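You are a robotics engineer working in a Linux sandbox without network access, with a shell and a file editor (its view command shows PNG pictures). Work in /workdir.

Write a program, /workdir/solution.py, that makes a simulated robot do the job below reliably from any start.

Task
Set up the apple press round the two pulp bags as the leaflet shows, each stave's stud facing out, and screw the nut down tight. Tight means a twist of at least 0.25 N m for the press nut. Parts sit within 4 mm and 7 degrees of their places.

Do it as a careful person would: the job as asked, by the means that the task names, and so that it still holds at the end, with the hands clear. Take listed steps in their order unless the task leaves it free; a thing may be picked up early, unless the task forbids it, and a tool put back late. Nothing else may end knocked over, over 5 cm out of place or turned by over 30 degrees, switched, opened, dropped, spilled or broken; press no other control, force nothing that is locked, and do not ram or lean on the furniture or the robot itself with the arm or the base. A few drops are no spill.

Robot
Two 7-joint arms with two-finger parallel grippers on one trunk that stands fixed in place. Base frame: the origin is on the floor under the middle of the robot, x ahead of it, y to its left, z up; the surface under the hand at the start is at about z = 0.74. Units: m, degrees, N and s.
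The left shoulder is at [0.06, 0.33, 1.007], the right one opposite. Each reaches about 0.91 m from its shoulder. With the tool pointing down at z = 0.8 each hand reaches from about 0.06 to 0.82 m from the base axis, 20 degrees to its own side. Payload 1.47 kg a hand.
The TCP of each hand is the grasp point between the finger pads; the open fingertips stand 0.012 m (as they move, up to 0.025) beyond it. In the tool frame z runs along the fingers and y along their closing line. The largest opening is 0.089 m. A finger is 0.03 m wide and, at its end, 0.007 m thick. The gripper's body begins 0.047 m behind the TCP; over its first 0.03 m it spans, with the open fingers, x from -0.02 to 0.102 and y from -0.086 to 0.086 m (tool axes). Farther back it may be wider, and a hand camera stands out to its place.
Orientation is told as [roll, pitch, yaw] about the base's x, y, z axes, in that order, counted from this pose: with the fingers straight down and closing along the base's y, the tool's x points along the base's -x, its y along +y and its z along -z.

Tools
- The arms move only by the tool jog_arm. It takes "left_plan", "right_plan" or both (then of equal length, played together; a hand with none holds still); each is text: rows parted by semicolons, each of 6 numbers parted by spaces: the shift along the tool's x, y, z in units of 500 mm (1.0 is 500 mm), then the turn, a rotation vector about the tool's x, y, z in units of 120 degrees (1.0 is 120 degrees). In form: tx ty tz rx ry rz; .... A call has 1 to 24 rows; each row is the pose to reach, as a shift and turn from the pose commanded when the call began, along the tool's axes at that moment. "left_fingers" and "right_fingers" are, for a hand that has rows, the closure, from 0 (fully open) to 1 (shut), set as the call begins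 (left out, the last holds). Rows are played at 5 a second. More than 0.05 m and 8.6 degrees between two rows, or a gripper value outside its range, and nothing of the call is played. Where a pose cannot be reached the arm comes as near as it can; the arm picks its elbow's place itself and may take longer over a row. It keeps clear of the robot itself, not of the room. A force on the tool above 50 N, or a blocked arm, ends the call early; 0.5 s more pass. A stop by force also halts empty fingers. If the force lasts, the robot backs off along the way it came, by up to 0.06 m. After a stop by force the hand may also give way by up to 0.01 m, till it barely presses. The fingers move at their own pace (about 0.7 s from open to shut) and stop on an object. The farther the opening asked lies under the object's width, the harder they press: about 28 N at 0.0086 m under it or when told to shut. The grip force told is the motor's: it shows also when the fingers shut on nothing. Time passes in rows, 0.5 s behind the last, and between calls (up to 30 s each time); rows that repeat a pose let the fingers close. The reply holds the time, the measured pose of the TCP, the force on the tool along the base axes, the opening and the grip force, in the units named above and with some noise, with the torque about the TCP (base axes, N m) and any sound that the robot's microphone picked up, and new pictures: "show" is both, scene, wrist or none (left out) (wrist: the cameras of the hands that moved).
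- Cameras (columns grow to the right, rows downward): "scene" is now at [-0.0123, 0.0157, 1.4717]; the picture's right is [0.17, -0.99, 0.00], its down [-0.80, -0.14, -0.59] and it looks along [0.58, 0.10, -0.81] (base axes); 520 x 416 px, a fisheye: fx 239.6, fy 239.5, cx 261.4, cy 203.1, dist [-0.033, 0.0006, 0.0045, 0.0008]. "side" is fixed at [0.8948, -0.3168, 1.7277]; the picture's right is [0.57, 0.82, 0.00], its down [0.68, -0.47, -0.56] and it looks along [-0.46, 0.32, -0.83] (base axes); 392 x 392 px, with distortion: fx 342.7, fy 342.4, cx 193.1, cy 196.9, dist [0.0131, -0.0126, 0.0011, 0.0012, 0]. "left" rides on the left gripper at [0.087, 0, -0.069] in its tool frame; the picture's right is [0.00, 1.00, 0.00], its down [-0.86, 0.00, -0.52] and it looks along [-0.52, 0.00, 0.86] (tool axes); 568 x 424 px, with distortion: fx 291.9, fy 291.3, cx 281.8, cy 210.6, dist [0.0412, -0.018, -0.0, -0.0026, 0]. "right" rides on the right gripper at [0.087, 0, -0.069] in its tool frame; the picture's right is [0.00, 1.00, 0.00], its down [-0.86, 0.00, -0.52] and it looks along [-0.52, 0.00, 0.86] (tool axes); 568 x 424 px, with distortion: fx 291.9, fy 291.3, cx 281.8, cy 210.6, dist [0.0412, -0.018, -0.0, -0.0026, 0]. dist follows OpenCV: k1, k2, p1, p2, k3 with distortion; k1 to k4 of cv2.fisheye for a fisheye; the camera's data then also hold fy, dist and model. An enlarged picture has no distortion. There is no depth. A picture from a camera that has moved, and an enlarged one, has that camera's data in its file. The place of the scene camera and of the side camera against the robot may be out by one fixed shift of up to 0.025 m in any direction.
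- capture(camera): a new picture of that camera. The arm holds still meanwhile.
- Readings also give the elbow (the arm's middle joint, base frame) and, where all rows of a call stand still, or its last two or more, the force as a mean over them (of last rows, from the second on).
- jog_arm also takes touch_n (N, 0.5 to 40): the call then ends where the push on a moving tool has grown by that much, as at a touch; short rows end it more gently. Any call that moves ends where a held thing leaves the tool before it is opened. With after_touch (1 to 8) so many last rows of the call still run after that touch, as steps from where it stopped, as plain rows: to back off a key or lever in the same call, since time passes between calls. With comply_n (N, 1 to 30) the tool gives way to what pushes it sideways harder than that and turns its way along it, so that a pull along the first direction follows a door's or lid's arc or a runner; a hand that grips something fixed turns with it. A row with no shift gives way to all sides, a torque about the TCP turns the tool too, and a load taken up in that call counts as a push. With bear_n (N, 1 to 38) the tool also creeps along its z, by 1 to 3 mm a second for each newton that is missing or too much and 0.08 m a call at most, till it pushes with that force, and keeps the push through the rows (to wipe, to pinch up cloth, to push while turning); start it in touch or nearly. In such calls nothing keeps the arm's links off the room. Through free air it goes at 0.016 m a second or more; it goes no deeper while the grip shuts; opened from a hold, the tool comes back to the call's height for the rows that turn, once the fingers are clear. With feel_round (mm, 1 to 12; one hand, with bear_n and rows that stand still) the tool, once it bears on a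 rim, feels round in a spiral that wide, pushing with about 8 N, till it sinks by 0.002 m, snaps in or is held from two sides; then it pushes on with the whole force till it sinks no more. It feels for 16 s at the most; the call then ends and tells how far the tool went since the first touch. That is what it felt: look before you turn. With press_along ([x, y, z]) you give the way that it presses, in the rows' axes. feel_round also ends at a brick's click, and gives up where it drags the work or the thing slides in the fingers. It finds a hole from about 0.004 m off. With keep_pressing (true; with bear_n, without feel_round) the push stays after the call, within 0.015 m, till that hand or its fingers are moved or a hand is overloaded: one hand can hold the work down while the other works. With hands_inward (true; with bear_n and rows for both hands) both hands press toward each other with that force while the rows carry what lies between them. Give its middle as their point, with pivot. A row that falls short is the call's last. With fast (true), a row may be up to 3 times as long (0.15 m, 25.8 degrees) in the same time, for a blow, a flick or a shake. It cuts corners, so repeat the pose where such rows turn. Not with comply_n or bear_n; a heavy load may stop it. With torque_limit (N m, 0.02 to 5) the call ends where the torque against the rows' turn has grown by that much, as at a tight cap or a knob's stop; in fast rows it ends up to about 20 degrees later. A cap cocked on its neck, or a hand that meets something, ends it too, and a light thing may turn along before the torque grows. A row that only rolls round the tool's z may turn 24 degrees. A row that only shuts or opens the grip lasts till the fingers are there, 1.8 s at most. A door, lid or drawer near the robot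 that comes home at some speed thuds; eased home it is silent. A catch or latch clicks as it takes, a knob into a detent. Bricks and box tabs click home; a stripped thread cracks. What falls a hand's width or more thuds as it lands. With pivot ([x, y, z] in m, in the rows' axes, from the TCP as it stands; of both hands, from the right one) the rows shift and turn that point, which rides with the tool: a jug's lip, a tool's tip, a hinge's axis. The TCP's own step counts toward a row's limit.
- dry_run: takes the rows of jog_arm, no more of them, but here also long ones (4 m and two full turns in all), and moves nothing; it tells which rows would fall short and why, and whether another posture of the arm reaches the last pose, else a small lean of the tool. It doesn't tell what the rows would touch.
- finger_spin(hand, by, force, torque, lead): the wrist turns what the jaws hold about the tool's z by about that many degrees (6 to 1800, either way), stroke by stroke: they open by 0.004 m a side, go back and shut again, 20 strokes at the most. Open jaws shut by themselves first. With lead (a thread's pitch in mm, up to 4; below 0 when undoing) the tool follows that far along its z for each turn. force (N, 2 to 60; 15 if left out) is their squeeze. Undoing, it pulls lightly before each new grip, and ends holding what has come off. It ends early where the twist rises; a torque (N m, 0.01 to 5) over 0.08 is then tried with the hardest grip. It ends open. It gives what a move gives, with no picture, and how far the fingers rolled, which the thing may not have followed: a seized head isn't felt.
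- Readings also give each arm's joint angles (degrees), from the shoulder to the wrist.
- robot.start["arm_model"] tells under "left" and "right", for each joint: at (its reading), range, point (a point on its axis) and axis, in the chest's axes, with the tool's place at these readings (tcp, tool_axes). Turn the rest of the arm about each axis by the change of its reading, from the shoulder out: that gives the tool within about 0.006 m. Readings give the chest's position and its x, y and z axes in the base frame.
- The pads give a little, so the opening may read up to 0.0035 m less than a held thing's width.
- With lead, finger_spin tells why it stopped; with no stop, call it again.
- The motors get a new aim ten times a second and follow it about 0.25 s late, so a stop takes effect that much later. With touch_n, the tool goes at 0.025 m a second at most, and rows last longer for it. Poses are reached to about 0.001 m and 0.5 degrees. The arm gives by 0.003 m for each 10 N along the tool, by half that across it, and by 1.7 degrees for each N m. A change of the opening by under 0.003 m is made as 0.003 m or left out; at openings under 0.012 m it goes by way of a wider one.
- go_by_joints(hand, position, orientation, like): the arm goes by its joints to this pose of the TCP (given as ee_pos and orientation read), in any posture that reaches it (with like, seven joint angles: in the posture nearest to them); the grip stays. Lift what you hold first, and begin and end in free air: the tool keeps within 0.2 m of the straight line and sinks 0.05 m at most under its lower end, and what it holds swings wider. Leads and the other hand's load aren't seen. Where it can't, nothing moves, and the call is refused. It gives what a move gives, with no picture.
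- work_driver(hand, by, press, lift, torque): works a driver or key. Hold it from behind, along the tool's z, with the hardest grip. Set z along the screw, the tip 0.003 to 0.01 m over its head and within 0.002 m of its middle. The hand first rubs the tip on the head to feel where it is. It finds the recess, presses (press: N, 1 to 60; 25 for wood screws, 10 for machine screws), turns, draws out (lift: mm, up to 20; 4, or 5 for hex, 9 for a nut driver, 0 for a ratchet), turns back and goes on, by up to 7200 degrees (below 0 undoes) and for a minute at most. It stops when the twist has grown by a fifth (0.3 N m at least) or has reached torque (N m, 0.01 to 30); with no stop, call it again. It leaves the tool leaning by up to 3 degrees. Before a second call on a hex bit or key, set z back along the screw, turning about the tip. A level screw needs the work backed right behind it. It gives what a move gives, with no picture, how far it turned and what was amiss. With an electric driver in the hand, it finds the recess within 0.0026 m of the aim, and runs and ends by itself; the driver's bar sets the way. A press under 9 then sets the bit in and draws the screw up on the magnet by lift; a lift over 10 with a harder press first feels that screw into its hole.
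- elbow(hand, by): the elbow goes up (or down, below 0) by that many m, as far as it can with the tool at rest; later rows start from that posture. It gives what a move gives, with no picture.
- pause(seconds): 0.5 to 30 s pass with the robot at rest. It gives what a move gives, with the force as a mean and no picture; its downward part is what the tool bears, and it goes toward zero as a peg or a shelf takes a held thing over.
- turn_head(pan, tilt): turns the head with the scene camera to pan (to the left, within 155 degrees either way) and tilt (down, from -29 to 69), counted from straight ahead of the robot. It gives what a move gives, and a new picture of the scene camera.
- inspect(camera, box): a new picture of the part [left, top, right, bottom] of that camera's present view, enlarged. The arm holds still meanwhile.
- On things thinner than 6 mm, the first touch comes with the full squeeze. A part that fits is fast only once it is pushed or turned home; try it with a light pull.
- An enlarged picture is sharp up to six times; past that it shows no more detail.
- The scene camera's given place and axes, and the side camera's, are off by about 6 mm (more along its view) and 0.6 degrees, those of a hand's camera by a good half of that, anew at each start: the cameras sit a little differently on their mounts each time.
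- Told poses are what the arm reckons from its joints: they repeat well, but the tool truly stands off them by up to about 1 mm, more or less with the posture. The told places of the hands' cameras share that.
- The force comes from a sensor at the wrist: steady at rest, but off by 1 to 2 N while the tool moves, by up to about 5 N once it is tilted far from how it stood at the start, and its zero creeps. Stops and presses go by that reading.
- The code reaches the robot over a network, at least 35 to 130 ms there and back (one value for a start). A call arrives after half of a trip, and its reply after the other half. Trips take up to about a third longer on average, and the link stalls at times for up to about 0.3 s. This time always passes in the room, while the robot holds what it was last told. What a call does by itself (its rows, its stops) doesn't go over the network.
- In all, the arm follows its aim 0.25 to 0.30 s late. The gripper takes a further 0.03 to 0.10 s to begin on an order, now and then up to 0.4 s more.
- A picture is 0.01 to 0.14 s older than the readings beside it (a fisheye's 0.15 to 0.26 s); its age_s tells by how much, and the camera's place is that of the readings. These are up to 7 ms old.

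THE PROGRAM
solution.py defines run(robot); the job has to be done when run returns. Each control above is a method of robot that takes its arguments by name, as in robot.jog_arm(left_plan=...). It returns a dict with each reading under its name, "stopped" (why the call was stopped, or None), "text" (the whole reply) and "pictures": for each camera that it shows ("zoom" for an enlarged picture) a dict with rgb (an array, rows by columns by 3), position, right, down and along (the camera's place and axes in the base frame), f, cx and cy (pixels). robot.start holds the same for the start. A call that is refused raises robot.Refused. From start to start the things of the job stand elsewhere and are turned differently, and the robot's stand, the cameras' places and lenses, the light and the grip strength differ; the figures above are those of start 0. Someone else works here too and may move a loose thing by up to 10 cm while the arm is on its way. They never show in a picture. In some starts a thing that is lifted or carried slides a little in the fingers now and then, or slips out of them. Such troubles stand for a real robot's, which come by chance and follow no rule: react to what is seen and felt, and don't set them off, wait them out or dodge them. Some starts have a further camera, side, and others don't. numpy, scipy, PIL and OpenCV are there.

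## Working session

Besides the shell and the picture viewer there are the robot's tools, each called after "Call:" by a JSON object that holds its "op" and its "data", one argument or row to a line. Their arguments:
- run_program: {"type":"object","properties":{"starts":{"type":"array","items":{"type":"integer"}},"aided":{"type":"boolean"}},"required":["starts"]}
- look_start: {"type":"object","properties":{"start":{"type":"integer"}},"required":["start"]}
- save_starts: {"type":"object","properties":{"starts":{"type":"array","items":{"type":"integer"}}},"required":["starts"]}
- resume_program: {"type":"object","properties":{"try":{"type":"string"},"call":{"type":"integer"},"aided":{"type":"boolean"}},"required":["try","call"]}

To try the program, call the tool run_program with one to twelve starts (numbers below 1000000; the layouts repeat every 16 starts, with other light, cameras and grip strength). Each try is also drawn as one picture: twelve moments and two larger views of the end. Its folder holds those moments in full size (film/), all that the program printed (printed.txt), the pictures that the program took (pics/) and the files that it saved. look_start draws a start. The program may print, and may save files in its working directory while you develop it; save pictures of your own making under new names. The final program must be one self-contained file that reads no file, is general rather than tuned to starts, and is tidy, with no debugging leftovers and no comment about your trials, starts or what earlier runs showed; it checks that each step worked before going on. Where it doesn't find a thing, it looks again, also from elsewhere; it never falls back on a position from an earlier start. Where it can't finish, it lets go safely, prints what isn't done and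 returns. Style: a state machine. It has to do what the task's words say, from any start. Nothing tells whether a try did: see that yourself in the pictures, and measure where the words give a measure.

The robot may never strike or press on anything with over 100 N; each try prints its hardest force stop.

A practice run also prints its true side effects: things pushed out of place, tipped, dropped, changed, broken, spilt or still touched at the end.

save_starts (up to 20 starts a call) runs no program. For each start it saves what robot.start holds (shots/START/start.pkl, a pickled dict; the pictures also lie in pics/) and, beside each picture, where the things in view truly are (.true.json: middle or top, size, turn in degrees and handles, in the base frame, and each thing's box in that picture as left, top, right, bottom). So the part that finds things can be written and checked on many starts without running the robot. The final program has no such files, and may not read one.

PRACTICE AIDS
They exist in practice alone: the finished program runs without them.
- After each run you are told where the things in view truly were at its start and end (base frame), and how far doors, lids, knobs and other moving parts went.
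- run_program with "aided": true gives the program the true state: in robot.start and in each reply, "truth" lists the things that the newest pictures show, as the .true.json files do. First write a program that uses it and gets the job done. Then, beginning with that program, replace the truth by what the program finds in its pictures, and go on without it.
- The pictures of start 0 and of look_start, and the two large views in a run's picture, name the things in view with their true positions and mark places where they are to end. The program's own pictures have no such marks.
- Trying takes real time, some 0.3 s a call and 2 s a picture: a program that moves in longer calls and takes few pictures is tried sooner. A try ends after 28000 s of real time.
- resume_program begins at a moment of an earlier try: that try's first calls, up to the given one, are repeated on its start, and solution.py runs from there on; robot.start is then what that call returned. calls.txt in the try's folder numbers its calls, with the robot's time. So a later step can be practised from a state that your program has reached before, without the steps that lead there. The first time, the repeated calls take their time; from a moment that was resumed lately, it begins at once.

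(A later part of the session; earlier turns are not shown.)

```bash
cd /workdir; ls; ls dev src tmp runs; cat dev/lib.py; cat src/a_geometry.py
```

```text
dev
pics
runs
shots
solution.py
src
start0
tmp
dev:
basic.py
kin0.py
lib.py
tools.py

runs:
002_start0
003_start0
004_start0
005_start0
006_start16
006_start17
006_start18
006_start19
007_start20
007_start21
007_start22
007_start23
007_start24
007_start25
007_start26
007_start27
007_start28
007_start29
007_start30
007_start31

src:
a_geometry.py
b_models.py
c_views.py

tmp:
a.png
b.png
ba.py
c.png
cal.py
d.png
delta0.pkl
e.png
f.png
g.png
m1.py
m2.py
m3.py
meas.py
mont.py
import glob, sys, pickle, json, time
sys.path.insert(0,'/workdir/dev')
for f in sorted(glob.glob('/workdir/src/[a-y]_*.py')): exec(compile(open(f).read(),f,'exec'))
from tools import save, grid, load
R0=np.diag([-1.,1,-1])
def tool_of(r,side): return pose(Rotation.from_euler('xyz',r[side+'_orientation'],degrees=True).as_matrix()@R0,r[side+'_ee_pos'])
def load_rec(s):
    rec=pickle.load(open(glob.glob(f'/workdir/runs/00[67]_start{s}/rec.pkl')[0],'rb'))
    cams={'left':Camera(),'right':Camera()}; vs=[]
    for r in rec:
        v=View(r['pic'],cams[r['side']],tool_of(r['r'],r['side']),r['r'][r['side']+'_opening']); v.side=r['side']; v.tag=r['tag']; vs.append(v)
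    return cams,vs
def truth(s):
    th={}
    for f in glob.glob(f'/workdir/shots/{s%16}/pics/*.true.json'):
        for t in json.load(open(f))['things']: th[(t['name'],tuple(t['centre']))]=t
    return list(th.values())
def draw(im,view,shape,T,col=(0,255,255),scale=1,blockers=(),r=1.0):
    ok=visible_edges(shape,T,view,blockers)
    for p in view.project(place(T,shape.points[ok]))[0]:
        p=(p+.5)*scale-.5
        cv2.circle(im,(int(p[0]*16),int(p[1]*16)),int(16*r),col,-1,cv2.LINE_AA,4)
    return im
"""Sets up the apple press: bags, ten staves, hoop, half plates, bridge, washer and nut.

Parts are found by colour in the hand cameras' pictures and measured by fitting the edges of their
models. Lying staves are passed from hand to hand to stand them up. Lengths are in metres, angles
in degrees unless named otherwise, and poses are 4 x 4 matrices in the base frame.
"""
import itertools

import cv2
import numpy as np
from scipy import ndimage
from scipy.spatial import ConvexHull
from scipy.spatial.transform import Rotation

MM = 0.001
X, Y, Z = np.eye(3)
TABLE = 0.74


# ---------------------------------------------------------------- poses

def turn(axis, degrees):
    """Pose that turns about an axis through the origin."""
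    return pose(Rotation.from_rotvec(np.radians(degrees) * np.asarray(axis, float)).as_matrix())


def pose(axes=np.eye(3), origin=(0, 0, 0)):
    T = np.eye(4)
    T[:3, :3], T[:3, 3] = axes, origin
    return T


def shift(*by):
    return pose(origin=np.ravel(by))


def frame(origin, y, z):
    """Pose with the given z axis and a y axis as near to y as can be."""
    z = unit(z)
    x = unit(np.cross(y, z))
    return pose(np.column_stack([x, np.cross(z, x), z]), origin)


def twist(x):
    """Pose from a shift and a rotation vector in radians."""
    return pose(Rotation.from_rotvec(x[3:]).as_matrix(), x[:3])


def untwist(T):
    return np.concatenate([T[:3, 3], Rotation.from_matrix(T[:3, :3]).as_rotvec()])


def inverse(T):
    return pose(T[:3, :3].T, -T[:3, :3].T @ T[:3, 3])


def place(T, points):
    return np.asarray(points) @ T[:3, :3].T + T[:3, 3]


def unit(v):
    v = np.asarray(v, float)
    return v / np.maximum(np.linalg.norm(v, axis=-1, keepdims=True), 1e-12)


def apart(A, B):
    """Distance and angle between two poses."""
    x = untwist(inverse(A) @ B)
    return np.linalg.norm(x[:3]), np.degrees(np.linalg.norm(x[3:]))


def heading(T):
    return np.degrees(np.arctan2(T[1, 0], T[0, 0]))


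def on_table(x, y, yaw, height=0.0):
    return shift(x, y, TABLE + height) @ turn(Z, yaw)


# ---------------------------------------------------------------- shapes (given in millimetres)

def rectangle(x0, x1, y0, y1):
    return np.array([(x0, y0), (x1, y0), (x1, y1), (x0, y1)], float)


def circle(radius, corners=32, first=0.0):
    a = np.radians(first + np.arange(corners) * 360 / corners)
    return radius * np.column_stack([np.cos(a), np.sin(a)])


def level(outline, z):
    return np.column_stack([outline, np.full(len(outline), z)])


def prism(outline, z0, z1):
    return np.vstack([level(outline, z0), level(outline, z1)])


def box(x0, x1, y0, y1, z0, z1):
    return prism(rectangle(x0, x1, y0, y1), z0, z1)


def ring(inner, outer, z0, z1, pieces):
    """A ring as convex pieces."""
    a, b = circle(inner, pieces), circle(outer, pieces)
    return [prism(np.array([a[k - 1], b[k - 1], b[k], a[k]]), z0, z1) for k in range(pieces)]


def spaced(a, b, step):
    """Points evenly spread inside a line."""
    n = max(1, round(np.linalg.norm(b - a) / step))
    return a + (np.arange(n)[:, None] + 0.5) / n * (b - a)


def hull_edges(corners):
    """The edges of a convex solid: both ends, and the normals of the two faces that meet."""
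    hull = ConvexHull(corners)
    for i, (triangle, beside) in enumerate(zip(hull.simplices, hull.neighbors)):
        for k, j in enumerate(beside):
            n, m = hull.equations[i, :3], hull.equations[j, :3]
            if i < j and n @ m < 0.9999:
                yield corners[triangle[k - 1]], corners[triangle[k - 2]], n, m


def rim_edges(outline, z, hole=False):
    """The edges round a level top face, or round a hole in it."""
    corners = level(outline, z)
    for a, b in zip(corners, np.roll(corners, -1, 0)):
        yield a, b, Z, unit(np.cross(b - a, Z)) * (-1 if hole else 1)


class Solids:
    """A union of convex solids, held as their faces' planes."""

    def __init__(self, pieces):
        self.pieces = [np.asarray(p) * MM for p in pieces]
        self.corners = np.vstack(self.pieces)
        self.middle = (self.corners.min(0) + self.corners.max(0)) / 2
        self.radius = np.linalg.norm(self.corners - self.middle, axis=1).max()
        planes = [np.unique(ConvexHull(p).equations.round(6) + 0.0, axis=0) for p in self.pieces]
        self.planes = np.vstack(planes)
        self.first = np.cumsum([0] + [len(p) for p in planes[:-1]])

    def distance(self, points):
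        """How far points lie outside, at the least; below zero inside."""
        d = points @ self.planes[:, :3].T + self.planes[:, 3]
        return np.maximum.reduceat(d, self.first, axis=-1).min(-1)

    def hides(self, eye, points, shrink=0.4 * MM):
        """Which points the solids hide from the eye."""
        at_eye = self.planes[:, :3] @ eye + self.planes[:, 3] + shrink
        rate = (points - eye) @ self.planes[:, :3].T
        t = -at_eye / np.where(abs(rate) < 1e-12, 1e-12, rate)
        enter = np.maximum.reduceat(np.where(rate <= -1e-12, t, 0), self.first, axis=1)
        leave = np.minimum.reduceat(np.where(rate > -1e-12, t, 1), self.first, axis=1)
        return (np.maximum(enter, 0) < np.minimum(leave, 1)).any(1)

    def skin(self, step):
        """Points on the solids' edges and corners."""
        lines = [spaced(a, b, step) for p in self.pieces for a, b, _, _ in hull_edges(p)]
        return np.vstack([self.corners] + lines)


class Shape(Solids):
    """A part's solids, with points along the edges that a picture can show."""

    def __init__(self, pieces, edges, step=4.0):
        super().__init__(pieces)
        rows = [(p * MM, unit(b - a), n, m) for a, b, n, m in edges for p in spaced(a, b, step)]
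        self.points, self.tangents, self.normals, self.others = map(np.array, zip(*rows))
        self.sharp = (self.normals * self.others).sum(1) < 0.5
```

```bash
cd /workdir; cat src/b_models.py; cat src/c_views.py; cat tmp/cal.py; cat solution.py
```

```text
def turned(points, degrees):
    """Points turned about the z axis."""
    n = points.shape[1]
    return points @ turn(Z, degrees)[:n, :n].T


def segment(radius, flat, corners=15):
    """Outline of the part of a disc beyond x = flat."""
    a = np.linspace(-1, 1, corners) * np.arccos(flat / radius)
    return radius * np.column_stack([np.cos(a), np.sin(a)])


def joined(*edge_lists):
    return [edge for edges in edge_lists for edge in edges]


# The press stands on the table with its spout towards -x; the other parts also have z up.
SOCKET_ANGLES = 18 + 36 * np.arange(10)
SOCKET_RADIUS, SOCKET_MOUTH, PRESS_FLOOR, SPINDLE_TOP = 62 * MM, 52 * MM, 36 * MM, 208 * MM


def press_shape():
    corner = 1 / np.cos(np.radians(18))
    edges = joined(
        *[rim_edges(turned(rectangle(56.7, 67.4, -15.3, 15.3), a), 52, hole=True) for a in SOCKET_ANGLES],
        rim_edges(circle(71.2 * corner, 10), 52), rim_edges(circle(53.3 * corner, 10), 52, hole=True),
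        rim_edges(circle(102.3, 48), 54), rim_edges(circle(98.1, 48), 54, hole=True),
        list(rim_edges(rectangle(-48, 48, -6, 6), 44))[::2], rim_edges(circle(4.1, 12), 208))
    spindle = np.vstack([prism(circle(7, 12), 30, 203), level(circle(4.1, 12), 208)])
    return Shape([spindle], edges)


PRESS = press_shape()


def fingers(opening):
    return FINGERS


FINGERS = Solids([box(-17, 17, 43, 60, -60, 15), box(-17, 17, -60, -43, -60, 15)])
FINGERTIPS = Shape([box(0, 1, 0, 1, -200, -199)], rim_edges(circle(5), -300))


# ---------------------------------------------------------------- pictures and edge fitting

class Camera:
    """What has been learnt about one camera: how it truly sits, and how it shows colours."""

    def __init__(self):
        self.mount = np.eye(4)
        self.tints = np.eye(3)


class View:
    """One picture without distortion, with the camera that took it."""

    def __init__(self, picture, camera, tool=None, opening=None):
        self.camera, self.tool, self.opening = camera, tool, opening
        self.f, self.centre = picture['f'], np.array([picture['cx'], picture['cy']])
        self.rgb = picture['rgb']
        self.size = np.array(self.rgb.shape[1::-1])
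        if 'dist' in picture:
            given = np.array([[self.f, 0, self.centre[0]], [0, picture['fy'], self.centre[1]], [0, 0, 1]])
            square = given.copy()
            square[1, 1] = self.f
            maps = cv2.initUndistortRectifyMap(given, np.asarray(picture['dist']), None, square,
                                               tuple(map(int, self.size)), cv2.CV_32FC1)
            self.rgb = cv2.remap(self.rgb, *maps, cv2.INTER_CUBIC, borderMode=cv2.BORDER_REPLICATE)
        axes = np.column_stack([picture['right'], picture['down'], picture['along']])
        self.told = pose(Rotation.from_matrix(axes).as_matrix(), picture['position'])
        self.smooth = cv2.GaussianBlur(self.rgb.astype(np.float32), (0, 0), 0.6)

    @property
    def pose(self):
        return self.told @ self.camera.mount

    def project(self, points):
        """Pixels and depths of points in the base frame."""
        q = place(inverse(self.pose), points)
        return q[..., :2] / np.maximum(q[..., 2:], 1e-3) * self.f + self.centre, q[..., 2]

    def shows(self, points, border=3, blockers=()):
        """Which points are in the picture, and not behind the own fingers or a blocker."""
        pixels, depth = self.project(points)
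        seen = (depth > 0.02) & (pixels > border).all(-1) & (pixels < self.size - 1 - border).all(-1)
        if self.tool is not None:
            blockers = [(fingers(self.opening), self.tool), *blockers]
        eye = self.pose[:3, 3]
        for solids, T in blockers:
            rays, to_middle = unit(points - eye), place(T, solids.middle) - eye
            near = seen & (np.linalg.norm(np.cross(rays, to_middle), axis=-1) < solids.radius)
            if near.any():
                seen[near] = ~solids.hides(place(inverse(T), eye), place(inverse(T), points[near]))
        return seen


def sample(image, pixels):
    pixels = pixels.astype(np.float32)
    return cv2.remap(image, pixels[..., 0], pixels[..., 1], cv2.INTER_LINEAR,
                     borderMode=cv2.BORDER_REPLICATE)


def find_edges(view, pixels, along, reach):
    """For each pixel, the offset across `along` to the best edge within reach, and its contrast."""
    step = max(0.5, reach / 10)
    offsets = step * np.arange(-np.ceil(reach / step) - 2, np.ceil(reach / step) + 3)
    across = along[:, ::-1] * [-1, 1]
    line = pixels[:, None] + offsets[:, None] * across[:, None]
    colour = sum(sample(view.smooth, line + s * along[:, None]) for s in (-1.5, 0, 1.5)) / 3
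    change = colour[:, 2:] - colour[:, :-2]
    grey = change.mean(2, keepdims=True)
    slope = np.sqrt(grey[..., 0] ** 2 + 3 * ((change - grey) ** 2).sum(2))
    slope /= colour.mean((1, 2))[:, None] + 25
    before, peak, after = slope[:, :-2], slope[:, 1:-1], slope[:, 2:]
    offsets = offsets[2:-2]
    merit = np.sqrt(peak) * (peak >= before) * (peak > after) * np.exp(-0.8 * (offsets / reach) ** 2)
    i, k = np.arange(len(pixels)), merit.argmax(1)
    bend = np.minimum(before[i, k] - 2 * peak[i, k] + after[i, k], -1e-9)
    offset = offsets[k] + step * np.clip((before[i, k] - after[i, k]) / (2 * bend), -0.5, 0.5)
    return offset, peak[i, k] * (merit[i, k] > 0)


def visible_edges(shape, T, view, blockers):
    """Which of the shape's edge points a view should show."""
    eye = place(inverse(T), view.pose[:3, 3])
    sight = unit(eye - shape.points)
    one, other = (sight * shape.normals).sum(1), (sight * shape.others).sum(1)
    seen = (np.maximum(one, other) > 0.12) & (shape.sharp | (np.minimum(one, other) < 0))
    seen &= abs((sight * shape.tangents).sum(1)) < 0.93
    if seen.any():
        seen[seen] = ~shape.hides(eye, shape.points[seen])
        seen[seen] = view.shows(place(T, shape.points[seen]), 5, blockers)
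    return seen


class Match:
    """How the edges in one view lie against a shape's edges, as weighted linear equations.

    `rows @ x = gaps` asks for the twist x of the shape, in its own frame, that closes the gaps.
    """

    def __init__(self, shape, T, view, reach, seen):
        points, tangents = shape.points[seen], shape.tangents[seen]
        pixels, depth = view.project(place(T, points))
        along = unit(view.project(place(T, points + 0.1 * MM * tangents))[0] - pixels)
        pixel = np.median(depth) / view.f
        reach = max(reach, 1.5 * pixel)
        offset, contrast = find_edges(view, pixels, along, reach / pixel)
        across = along[:, ::-1] * [-1, 1]
        slant = (across * (pixels - view.centre)).sum(1) / view.f
        normal = np.column_stack([across, -slant]) @ (inverse(T) @ view.pose)[:3, :3].T
        self.rows = np.hstack([normal, np.cross(points, normal)])
        self.gaps = offset * depth / view.f
        clear = np.clip((contrast - 0.02) / 0.06, 0, 1)
        self.scale = max(0.5 * pixel, 0.3 * reach)
        self.trust = clear / (1.5 * pixel + 0.4 * MM) ** 2
        self.agreement = clear * np.exp(-0.5 * (self.gaps / (0.6 * pixel + 0.3 * MM)) ** 2)


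def solve_matches(matches, maps, spread, towards):
    """Robust least squares for unknowns x with a prior; `maps` give each match's twist from x."""
    rows = np.vstack([m.rows @ A for m, A in zip(matches, maps)])
    gaps, trust = (np.concatenate([getattr(m, k) for m in matches]) for k in ('gaps', 'trust'))
    scale = np.concatenate([np.full(len(m.gaps), m.scale) for m in matches])
    prior, x = spread ** -2.0, np.zeros(len(spread))
    for widen in (2.0, 1.4, 1.0, 1.0):
        weight = trust / (1 + ((rows @ x - gaps) / (widen * scale)) ** 2) ** 2
        information = rows.T @ (rows * weight[:, None]) + np.diag(prior)
        x = np.linalg.solve(information, rows.T @ (weight * gaps) + prior * towards)
    return x, np.sqrt(np.diag(np.linalg.inv(information)))


def spread(x, y, z, about_x, about_y, about_z):
    """How far a pose may be out along and about its own axes (millimetres, degrees)."""
    return np.concatenate([np.array([x, y, z]) * MM, np.radians([about_x, about_y, about_z])]) + 1e-6


class Fit:
    """A shape's pose fitted to the edges in some views.

    `quality` is the share of the edges due to be seen that were found, and `doubt` what is left
    of the spread. Each view may be shifted a little, as the arm that carries it stands off.
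    """

    def __init__(self, shape, guess, views, allowed, reaches=(4, 2.5, 1.5, 1), blockers=(), play=0.5):
        self.pose, self.quality, self.count, self.doubt = guess, 0.0, 0, allowed
        slips = np.zeros((len(views), 3))
        for k, reach in enumerate([*reaches, reaches[-1]]):
            if k in (0, len(reaches) - 1):
                seen = [visible_edges(shape, self.pose, view, blockers) for view in views]
            used = [i for i in range(len(views)) if seen[i].sum() > 3]
            if not used:
                return
            matches = [Match(shape, self.pose @ shift(slips[i]), views[i], reach * MM, seen[i]) for i in used]
            maps = np.tile(np.eye(6, 6 + slips.size), (len(used), 1, 1))
            for A, i in zip(maps, used):
                A[:3, 6 + 3 * i:9 + 3 * i] = np.eye(3)
            spreads = np.concatenate([allowed, np.full(slips.size, play * MM)])
            towards = np.concatenate([untwist(inverse(self.pose) @ guess), -slips.ravel()])
            x, doubt = solve_matches(matches, maps, spreads, towards)
            self.pose, self.doubt = self.pose @ twist(x[:6]), doubt[:6]
            slips += x[6:].reshape(-1, 3)
        agreement = np.concatenate([m.agreement for m in matches])
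        self.quality, self.count = agreement.mean(), len(agreement)


def adjoint(T):
    """Matrix that takes a twist in the frame T to the frame that T is given in."""
    A = np.kron(np.eye(2), T[:3, :3])
    A[:3, 3:] = np.cross(T[:3, 3], T[:3, :3].T).T
    return A


def calibrate(press, views):
    """Fits the mounts of the views' cameras and the press's pose together; gives pose and quality."""
    cameras = list(dict.fromkeys(view.camera for view in views))
    first_slip = 6 + 6 * len(cameras)
    spreads = np.concatenate([spread(10, 10, 0.3, 0.02, 0.02, 5),
                              np.tile(spread(4, 4, 4, 0.4, 0.4, 0.4), len(cameras)),
                              np.tile(spread(0.5, 0.5, 0.5, 0.05, 0.05, 0.05), len(views))])
    state, guess = np.zeros(len(spreads)), press
    for reach in (6, 5, 4, 3, 2, 1.5, 1, 1):
        matches, maps = [], []
        for i, view in enumerate(views):
            mount, slip = 6 + 6 * cameras.index(view.camera), first_slip + 6 * i
            shown = press @ twist(state[slip:slip + 6])
            for shape, T, moves in ((PRESS, shown, (0, slip)), (FINGERTIPS, view.tool, ())):
                seen = visible_edges(shape, T, view, ())
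                if seen.sum() > 3:
                    matches.append(Match(shape, T, view, reach * MM, seen))
                    maps.append(np.zeros((6, len(state))))
                    maps[-1][:, mount:mount + 6] = -adjoint(inverse(T) @ view.pose)
                    for column in moves:
                        maps[-1][:, column:column + 6] = np.eye(6)
        state += solve_matches(matches, maps, spreads, -state)[0]
        press = guess @ twist(state[:6])
        for k, camera in enumerate(cameras):
            camera.mount = twist(state[6 + 6 * k:12 + 6 * k])
    return press, np.concatenate([m.agreement for m in matches]).mean()
import sys; sys.path.insert(0,'/workdir/dev')
from lib import *
import re
out={}
for s in range(16,32):
    cams,vs=load_rec(s)
    txt=open(glob.glob(f'/workdir/runs/00[67]_start{s}/printed.txt')[0]).read()
    C=[float(x) for x in [l for l in txt.split('\n') if l.startswith('[')][0].strip('[]').split()]
    pv=[v for v in vs if v.tag=='press']
    t=time.time()
    fits=[Fit(PRESS,on_table(C[0],C[1],y),pv,spread(10,10,.1,.01,.01,10),(10,6,4,2),play=4) for y in (-12,0,12)]
    f=max(fits,key=lambda f:f.quality)
    P,q=calibrate(f.pose,pv)
    print(s,(P[:3,3]*1000).round(1),round(heading(P),1),'q %.2f %.2f'%(f.quality,q),*[np.r_[untwist(c.mount)[:3]*1000,np.degrees(untwist(c.mount)[3:])].round(2) for c in cams.values()],'%.1fs'%(time.time()-t))
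    out[s]=(P,{k:c.mount for k,c in cams.items()})
pickle.dump(out,open('/workdir/tmp/cal.pkl','wb'))
import numpy as np, cv2, pickle
from scipy.spatial.transform import Rotation as Rot
R0=np.diag([-1.,1,-1])
def rpy(r,p,y): return Rot.from_euler('xyz',[r,p,y],degrees=True).as_matrix()@R0
class Arm:
    def __init__(s,robot,side):
        s.robot=robot; s.side=side; s.read(robot.start)
    def read(s,r):
        s.last=r
        s.p=np.array(r[s.side+'_ee_pos']); s.R=rpy(*r[s.side+'_orientation'])
    def rows(s,p,R,step=0.045,ang=8.0):
        d=s.R.T@(np.array(p)-s.p); w=Rot.from_matrix(s.R.T@R).as_rotvec(degrees=True)
        n=max(1,int(np.ceil(max(np.linalg.norm(d)/step,np.linalg.norm(w)/ang))))
        return [(d*k/n,w*k/n) for k in range(1,n+1)]
    def go(s,p,R=None,step=0.045,ang=8.0,fingers=None,**kw):
        R=s.R if R is None else R
        while True:
            rows=s.rows(p,R,step,ang); more=len(rows)>24
            a={s.side+'_plan':';'.join(' '.join('%.5f'%v for v in [*(d/0.5),*(w/120)]) for d,w in rows[:24])}
            if fingers is not None: a[s.side+'_fingers']=fingers
            r=s.robot.jog_arm(**a,**kw); s.read(r)
            if not more or r['stopped']: break
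        err=np.linalg.norm(s.p-p)
        if r['stopped'] or err>0.003: print('GO',np.round(p,4),r['stopped'],err,r['text'])
        return r
def zoom_at(robot,cam,pic,P,half):
    d=np.array(P)-pic['position']; x=d@pic['right']/(d@pic['along']); y=d@pic['down']/(d@pic['along'])
    if pic.get('model')=='fisheye':
        r=np.hypot(x,y); th=np.arctan(r); x,y=x*th/r,y*th/r
    u=pic['f']*x+pic['cx']; v=pic['f']*y+pic['cy']
    H,W=pic['rgb'].shape[:2]
    box=[int(max(0,u-half)),int(max(0,v-half*H/W)),int(min(W,u+half)),int(min(H,v+half*H/W))]
    return robot.inspect(camera=cam,box=box)['pictures']['zoom']
CAMP=np.array([0.087,0,-0.069]); CAMA=np.array([-0.5176,0,0.8556])
def view_pose(P,yaw,pitch,dist,up=0.0):
    """tool pose whose camera looks at P from dist; pitch of tool; up: degrees that P lies above the picture's middle"""
    R=Rot.from_euler('z',yaw,degrees=True).as_matrix()@rpy(0,pitch,0)
    a=np.radians(31.2-up); d=np.array([-np.sin(a),0,np.cos(a)])
    return np.array(P)-R@(CAMP+d*dist),R
def look(robot,arm,P,yaw,pitch,dist,size,up=10):
    p,R=view_pose(P,yaw,pitch,dist,up)
    r=arm.go(p,R)
    robot.pause(seconds=0.5)
    pic=robot.capture(camera=arm.side)['pictures'][arm.side]
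    return zoom_at(robot,arm.side,pic,P,size/dist*292)
def rot(axis, deg):
    return Rot.from_rotvec(np.radians(deg) * np.asarray(axis, float)).as_matrix()
class Kin:
    def __init__(s, start, side):
        m = start['arm_model'][side]
        chest, axes = np.array(start['chest position']), np.array(start['chest axes']).T
        s.at = np.radians(m['at']); s.lo, s.hi = np.radians(m['range']).T
        s.points = np.array(m['point']) @ axes.T + chest
        s.axes = np.array(m['axis']) @ axes.T
        s.axes /= np.linalg.norm(s.axes, axis=1, keepdims=True)
        s.tcp = np.array(start[side + '_ee_pos']); s.tool = rpy(*start[side + '_orientation'])
        s.K = np.array([np.cross(np.eye(3), a) for a in s.axes]); s.K2 = s.K @ s.K
        s.mirror = 1 if side == 'right' else -1
    def fk(s, q):
        d = q - s.at
        E = np.eye(3) + np.sin(d)[..., None, None] * s.K + (1 - np.cos(d))[..., None, None] * s.K2
        R = np.broadcast_to(np.eye(3), (len(q), 3, 3)); p = np.broadcast_to(s.points[0], (len(q), 3))
        P, A = [], []
        ends = np.vstack([s.points, s.tcp])
        for j in range(7):
            P.append(p); A.append(R @ s.axes[j]); R = R @ E[:, j]
            p = p + R @ (ends[j + 1] - ends[j])
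        return p, R @ s.tool, np.stack(P, 1), np.stack(A, 1)
    def solve(s, p, R, q, steps=40, pull=0.15):
        q = q.copy()
        for it in range(steps):
            tp, tR, P, A = s.fk(q)
            e = np.hstack([p - tp, 0.3 * Rot.from_matrix(R @ tR.transpose(0, 2, 1)).as_rotvec()])
            J = np.concatenate([np.cross(A, tp[:, None] - P), 0.3 * A], 2).transpose(0, 2, 1)
            Ji = J.transpose(0, 2, 1) @ np.linalg.inv(J @ J.transpose(0, 2, 1) + (1e-3 if it < steps - 8 else 1e-5) * np.eye(6))
            dq = (Ji @ e[..., None])[..., 0]
            if it < steps - 6:
                g = -pull * s.grad(q)
                dq += g - (Ji @ (J @ g[..., None]))[..., 0]
            dq /= np.maximum(1, abs(dq).max(1, keepdims=True) / 0.4)
            q = np.clip(q + dq, s.lo + 0.05, s.hi - 0.05)
        return q, np.linalg.norm(e, axis=1)
    W = np.array([0.1, 0.1, 1, 0, 0.3, 0, 0.05])
    def cost(s, q):
        near = np.maximum(0, 0.45 - np.minimum(q - s.lo, s.hi - q))
        return (s.W * q ** 2).sum(-1) + 20 * (near ** 2).sum(-1)
    def grad(s, q):
        return 2 * s.W * q + 10 * (np.maximum(0, 0.45 - (s.hi - q)) - np.maximum(0, 0.45 - (q - s.lo)))
    def ik(s, p, R):
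        az = s.mirror * np.arctan2(*(p - 0.2 * R[:, 2] - s.points[0])[1::-1])
        q0 = np.array([[az, 0, 0, 1.7, j5, 1.4, j7] for j5 in (-1.2, 0, 1.2) for j7 in (-2.2, 0, 2.2)])
        q, e = s.solve(np.asarray(p), R, q0)
        c = s.cost(q) + 1e3 * (e > 5e-4)
        k = c.argmin()
        return q[k], c[k]
def to_rpy(R): return Rot.from_matrix(R@R0).as_euler('xyz',degrees=True)
def goj(arm,p,R):
    if not hasattr(arm,'kin'): arm.kin=Kin(arm.robot.start,arm.side)
    q,c=arm.kin.ik(np.array(p),R)
    t=arm.last['t']; q0=np.array(arm.last[arm.side+'_joint angles'])
    try:
        r=arm.robot.go_by_joints(hand=arm.side,position=[float(x) for x in p],orientation=[float(x) for x in to_rpy(R)],like=[float(x) for x in np.degrees(q)])
    except arm.robot.Refused as e:
        print('REFUSED',e,np.degrees(q).round(),c); return None
    arm.read(r)
    qq=np.array(r[arm.side+'_joint angles'])
    if r['stopped'] or abs(qq-np.degrees(q)).max()>5: print(arm.side,'goj',np.round(p,3),'c %.1f'%c,qq.round(),'dq',abs(qq-np.degrees(q)).max().round(1),'move',abs(qq-q0).max().round(),'dt',round(r['t']-t,1),'err',np.round((arm.p-p)*1000,1),r['stopped'])
    return r
def cam_pose(cam,target,yaw,up=8):
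    """tool pose with the camera at cam looking at target; the tool's yaw about the view is nearest to yaw"""
    a=np.array(target,float)-cam; a/=np.linalg.norm(a)
    y=rot([0,0,1],yaw)@[0,1,0]; y=y-a*(a@y); y/=np.linalg.norm(y)
    R=np.array([np.cross(y,a),y,a]).T@rot([0,1,0],31.2-up)
    return np.array(cam)-R@CAMP,R
def run(robot):
    R=Arm(robot,'right'); L=Arm(robot,'left')
    rec=[]
    def shot(arm,tag,P=None,half=0):
        r=robot.capture(camera=arm.side); pic=r['pictures'][arm.side]
        if P is not None: pic=zoom_at(robot,arm.side,pic,P,half)
        rec.append(dict(side=arm.side,tag=tag,pic=pic,r={k:v for k,v in r.items() if k!='pictures'})); return pic
    home=lambda sg: cam_pose([0.36,sg*0.58,1.18],[0.43,sg*0.47,0.74],180)
    for arm,sg in ((R,-1),(L,1)): goj(arm,*home(sg))
    pts=[]
    for arm,sg in ((R,-1),(L,1)):
        shot(arm,'survey')
        for cam,tg in (([0.65,0.42,1.16],[0.50,0.38,0.74]),([0.64,0.14,1.18],[0.50,0.16,0.74]),([0.30,0.10,1.18],[0.40,0.13,0.74]),([0.34,0.34,1.18],[0.43,0.34,0.74])):
            goj(arm,*cam_pose(np.array(cam)*[1,sg,1],np.array(tg)*[1,sg,1],180))
            pic=shot(arm,'survey')
            if cam[1]<0.2:
                c=pic['rgb'].astype(float); m=(c[...,0]>1.7*c[...,1]+10)&(c[...,1]<1.3*c[...,2]+5)
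                v,u=np.nonzero(m); d=np.outer((u-pic['cx'])/pic['f'],pic['right'])+np.outer((v-pic['cy'])/pic['f'],pic['down'])+pic['along']
                pts.append(pic['position']+d*((0.79-pic['position'][2])/d[:,2:]))
        goj(arm,*home(sg))
    C=np.median(np.vstack(pts),0); print(C)
    for arm,sg in ((R,-1),(L,1)):
        for yaw,off in ((180,(-0.03,0.10,0.33)),(180-sg*110,(0.02,0.06,0.36)),(180+sg*40,(-0.16,-0.04,0.31))):
            cam=C+np.array(off)*[1,sg,1]
            goj(arm,*cam_pose(cam,C,yaw,up=12)); shot(arm,'press',C,120)
        goj(arm,*home(sg))
    pickle.dump(rec,open('rec.pkl','wb'))
```

```bash
cd /workdir; cat dev/kin0.py dev/basic.py dev/tools.py
```

```text
def rot(axis, deg):
    return Rot.from_rotvec(np.radians(deg) * np.asarray(axis, float)).as_matrix()
class Kin:
    def __init__(s, start, side):
        m = start['arm_model'][side]
        chest, axes = np.array(start['chest position']), np.array(start['chest axes']).T
        s.at = np.radians(m['at']); s.lo, s.hi = np.radians(m['range']).T
        s.points = np.array(m['point']) @ axes.T + chest
        s.axes = np.array(m['axis']) @ axes.T
        s.axes /= np.linalg.norm(s.axes, axis=1, keepdims=True)
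        s.tcp = np.array(start[side + '_ee_pos']); s.tool = rpy(*start[side + '_orientation'])
        s.K = np.array([np.cross(np.eye(3), a) for a in s.axes]); s.K2 = s.K @ s.K
        s.mirror = 1 if side == 'right' else -1
    def fk(s, q):
        d = q - s.at
        E = np.eye(3) + np.sin(d)[..., None, None] * s.K + (1 - np.cos(d))[..., None, None] * s.K2
        R = np.broadcast_to(np.eye(3), (len(q), 3, 3)); p = np.broadcast_to(s.points[0], (len(q), 3))
        P, A = [], []
        ends = np.vstack([s.points, s.tcp])
        for j in range(7):
            P.append(p); A.append(R @ s.axes[j]); R = R @ E[:, j]
            p = p + R @ (ends[j + 1] - ends[j])
        return p, R @ s.tool, np.stack(P, 1), np.stack(A, 1)
    def solve(s, p, R, q, steps=40, pull=0.15):
        q = q.copy()
        for it in range(steps):
            tp, tR, P, A = s.fk(q)
            e = np.hstack([p - tp, 0.3 * Rot.from_matrix(R @ tR.transpose(0, 2, 1)).as_rotvec()])
            J = np.concatenate([np.cross(A, tp[:, None] - P), 0.3 * A], 2).transpose(0, 2, 1)
            Ji = J.transpose(0, 2, 1) @ np.linalg.inv(J @ J.transpose(0, 2, 1) + (1e-3 if it < steps - 8 else 1e-5) * np.eye(6))
            dq = (Ji @ e[..., None])[..., 0]
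            if it < steps - 6:
                g = -pull * s.grad(q)
                dq += g - (Ji @ (J @ g[..., None]))[..., 0]
            dq /= np.maximum(1, abs(dq).max(1, keepdims=True) / 0.4)
            q = np.clip(q + dq, s.lo + 0.05, s.hi - 0.05)
        return q, np.linalg.norm(e, axis=1)
    W = np.array([0.1, 0.1, 1, 0, 0.3, 0, 0.05])
    def cost(s, q):
        near = np.maximum(0, 0.45 - np.minimum(q - s.lo, s.hi - q))
        return (s.W * q ** 2).sum(-1) + 20 * (near ** 2).sum(-1)
    def grad(s, q):
        return 2 * s.W * q + 10 * (np.maximum(0, 0.45 - (s.hi - q)) - np.maximum(0, 0.45 - (q - s.lo)))
    def ik(s, p, R):
        az = s.mirror * np.arctan2(*(p - 0.2 * R[:, 2] - s.points[0])[1::-1])
        q0 = np.array([[az, 0, 0, 1.7, j5, 1.4, j7] for j5 in (-1.2, 0, 1.2) for j7 in (-2.2, 0, 2.2)])
        q, e = s.solve(np.asarray(p), R, q0)
        c = s.cost(q) + 1e3 * (e > 5e-4)
        k = c.argmin()
        return q[k], c[k]
def to_rpy(R): return Rot.from_matrix(R@R0).as_euler('xyz',degrees=True)
def goj(arm,p,R):
    if not hasattr(arm,'kin'): arm.kin=Kin(arm.robot.start,arm.side)
    q,c=arm.kin.ik(np.array(p),R)
    t=arm.last['t']; q0=np.array(arm.last[arm.side+'_joint angles'])
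    try:
        r=arm.robot.go_by_joints(hand=arm.side,position=[float(x) for x in p],orientation=[float(x) for x in to_rpy(R)],like=[float(x) for x in np.degrees(q)])
    except arm.robot.Refused as e:
        print('REFUSED',e,np.degrees(q).round(),c); return None
    arm.read(r)
    qq=np.array(r[arm.side+'_joint angles'])
    print(arm.side,'goj',np.round(p,3),'c %.1f'%c,qq.round(),'dq',abs(qq-np.degrees(q)).max().round(1),'move',abs(qq-q0).max().round(),'dt',round(r['t']-t,1),'err',np.round((arm.p-p)*1000,1),r['stopped'])
    return r
def cam_pose(cam,target,yaw,up=8):
    """tool pose with the camera at cam looking at target; the tool's yaw about the view is nearest to yaw"""
    a=np.array(target,float)-cam; a/=np.linalg.norm(a)
    y=rot([0,0,1],yaw)@[0,1,0]; y=y-a*(a@y); y/=np.linalg.norm(y)
    R=np.array([np.cross(y,a),y,a]).T@rot([0,1,0],31.2-up)
    return np.array(cam)-R@CAMP,R
import numpy as np, cv2, pickle
from scipy.spatial.transform import Rotation as Rot
R0=np.diag([-1.,1,-1])
def rpy(r,p,y): return Rot.from_euler('xyz',[r,p,y],degrees=True).as_matrix()@R0
class Arm:
    def __init__(s,robot,side):
        s.robot=robot; s.side=side; s.read(robot.start)
    def read(s,r):
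        s.last=r
        s.p=np.array(r[s.side+'_ee_pos']); s.R=rpy(*r[s.side+'_orientation'])
    def rows(s,p,R,step=0.045,ang=8.0):
        d=s.R.T@(np.array(p)-s.p); w=Rot.from_matrix(s.R.T@R).as_rotvec(degrees=True)
        n=max(1,int(np.ceil(max(np.linalg.norm(d)/step,np.linalg.norm(w)/ang))))
        return [(d*k/n,w*k/n) for k in range(1,n+1)]
    def go(s,p,R=None,step=0.045,ang=8.0,fingers=None,**kw):
        R=s.R if R is None else R
        while True:
            rows=s.rows(p,R,step,ang); more=len(rows)>24
            a={s.side+'_plan':';'.join(' '.join('%.5f'%v for v in [*(d/0.5),*(w/120)]) for d,w in rows[:24])}
            if fingers is not None: a[s.side+'_fingers']=fingers
            r=s.robot.jog_arm(**a,**kw); s.read(r)
            if not more or r['stopped']: break
        err=np.linalg.norm(s.p-p)
        if r['stopped'] or err>0.003: print('GO',np.round(p,4),r['stopped'],err,r['text'])
        return r
def zoom_at(robot,cam,pic,P,half):
    d=np.array(P)-pic['position']; x=d@pic['right']/(d@pic['along']); y=d@pic['down']/(d@pic['along'])
    if pic.get('model')=='fisheye':
        r=np.hypot(x,y); th=np.arctan(r); x,y=x*th/r,y*th/r
    u=pic['f']*x+pic['cx']; v=pic['f']*y+pic['cy']
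    H,W=pic['rgb'].shape[:2]
    box=[int(max(0,u-half)),int(max(0,v-half*H/W)),int(min(W,u+half)),int(min(H,v+half*H/W))]
    return robot.inspect(camera=cam,box=box)['pictures']['zoom']
CAMP=np.array([0.087,0,-0.069]); CAMA=np.array([-0.5176,0,0.8556])
def view_pose(P,yaw,pitch,dist,up=0.0):
    """tool pose whose camera looks at P from dist; pitch of tool; up: degrees that P lies above the picture's middle"""
    R=Rot.from_euler('z',yaw,degrees=True).as_matrix()@rpy(0,pitch,0)
    a=np.radians(31.2-up); d=np.array([-np.sin(a),0,np.cos(a)])
    return np.array(P)-R@(CAMP+d*dist),R
def look(robot,arm,P,yaw,pitch,dist,size,up=10):
    p,R=view_pose(P,yaw,pitch,dist,up)
    r=arm.go(p,R)
    robot.pause(seconds=0.5)
    pic=robot.capture(camera=arm.side)['pictures'][arm.side]
    return zoom_at(robot,arm.side,pic,P,size/dist*292)
import numpy as np, cv2, json, glob, os, pickle
from scipy.spatial.transform import Rotation as Rot
np.set_printoptions(precision=4,suppress=True,linewidth=200)
def load(png):
    d=json.load(open(png[:-4]+'.json'))
    d={k:(np.array(v) if isinstance(v,list) else v) for k,v in d.items()}
    d['rgb']=cv2.imread(png)[:,:,::-1].copy(); return d
class V:
    def __init__(s,pic,delta=np.zeros(6)):
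        s.pic=pic; s.f=pic['f']; s.cx=pic['cx']; s.cy=pic['cy']; s.rgb=pic['rgb']
        if pic.get('model')=='radial':
            K=np.array([[s.f,0,s.cx],[0,pic['fy'],s.cy],[0,0,1]]);K2=K.copy();K2[1,1]=s.f
            s.rgb=cv2.undistort(s.rgb,K,pic['dist'],None,K2)
        s.set(delta)
    def set(s,delta):
        A=Rot.from_matrix(np.array([s.pic['right'],s.pic['down'],s.pic['along']]).T).as_matrix()
        s.pos=s.pic['position']+A@delta[:3]; s.A=A@Rot.from_rotvec(delta[3:]).as_matrix()
    def proj(s,P):
        q=(np.asarray(P)-s.pos)@s.A
        return q[...,:2]/q[...,2:]*s.f+[s.cx,s.cy]
    def ray(s,uv):
        uv=np.asarray(uv,float); d=np.concatenate([(uv-[s.cx,s.cy])/s.f,np.ones(uv.shape[:-1]+(1,))],-1)@s.A.T
        return d/np.linalg.norm(d,axis=-1,keepdims=True)
    def onz(s,uv,z):
        d=s.ray(uv); return s.pos+d*((z-s.pos[2])/d[...,2:])
    def ortho(s,c,yaw,z,half,res):
        n=int(2*half/res); g=(np.arange(n)-n/2+.5)*res
        X,Y=np.meshgrid(g,-g); a=np.radians(yaw)
        P=np.stack([c[0]+X*np.cos(a)-Y*np.sin(a),c[1]+X*np.sin(a)+Y*np.cos(a),0*X+z],-1)
        uv=s.proj(P).astype(np.float32)
        return cv2.remap(s.rgb,uv[...,0],uv[...,1],cv2.INTER_LINEAR)
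def tri(vs,uvs):
    M=np.zeros((3,3));b=np.zeros(3)
    for v,uv in zip(vs,uvs):
        d=v.ray(uv);Q=np.eye(3)-np.outer(d,d);M+=Q;b+=Q@v.pos
    P=np.linalg.solve(M,b); return P,np.array([np.linalg.norm(v.proj(P)-uv) for v,uv in zip(vs,uvs)])
def save(name,rgb): cv2.imwrite('/workdir/tmp/'+name+'.png',np.ascontiguousarray(rgb[:,:,::-1]))
def grid(ims,cols):
    h=max(i.shape[0] for i in ims); w=max(i.shape[1] for i in ims)
    M=np.zeros(((len(ims)+cols-1)//cols*h,cols*w,3),np.uint8)
    for k,i in enumerate(ims): M[k//cols*h:k//cols*h+i.shape[0],k%cols*w:k%cols*w+i.shape[1]]=i
    return M
```

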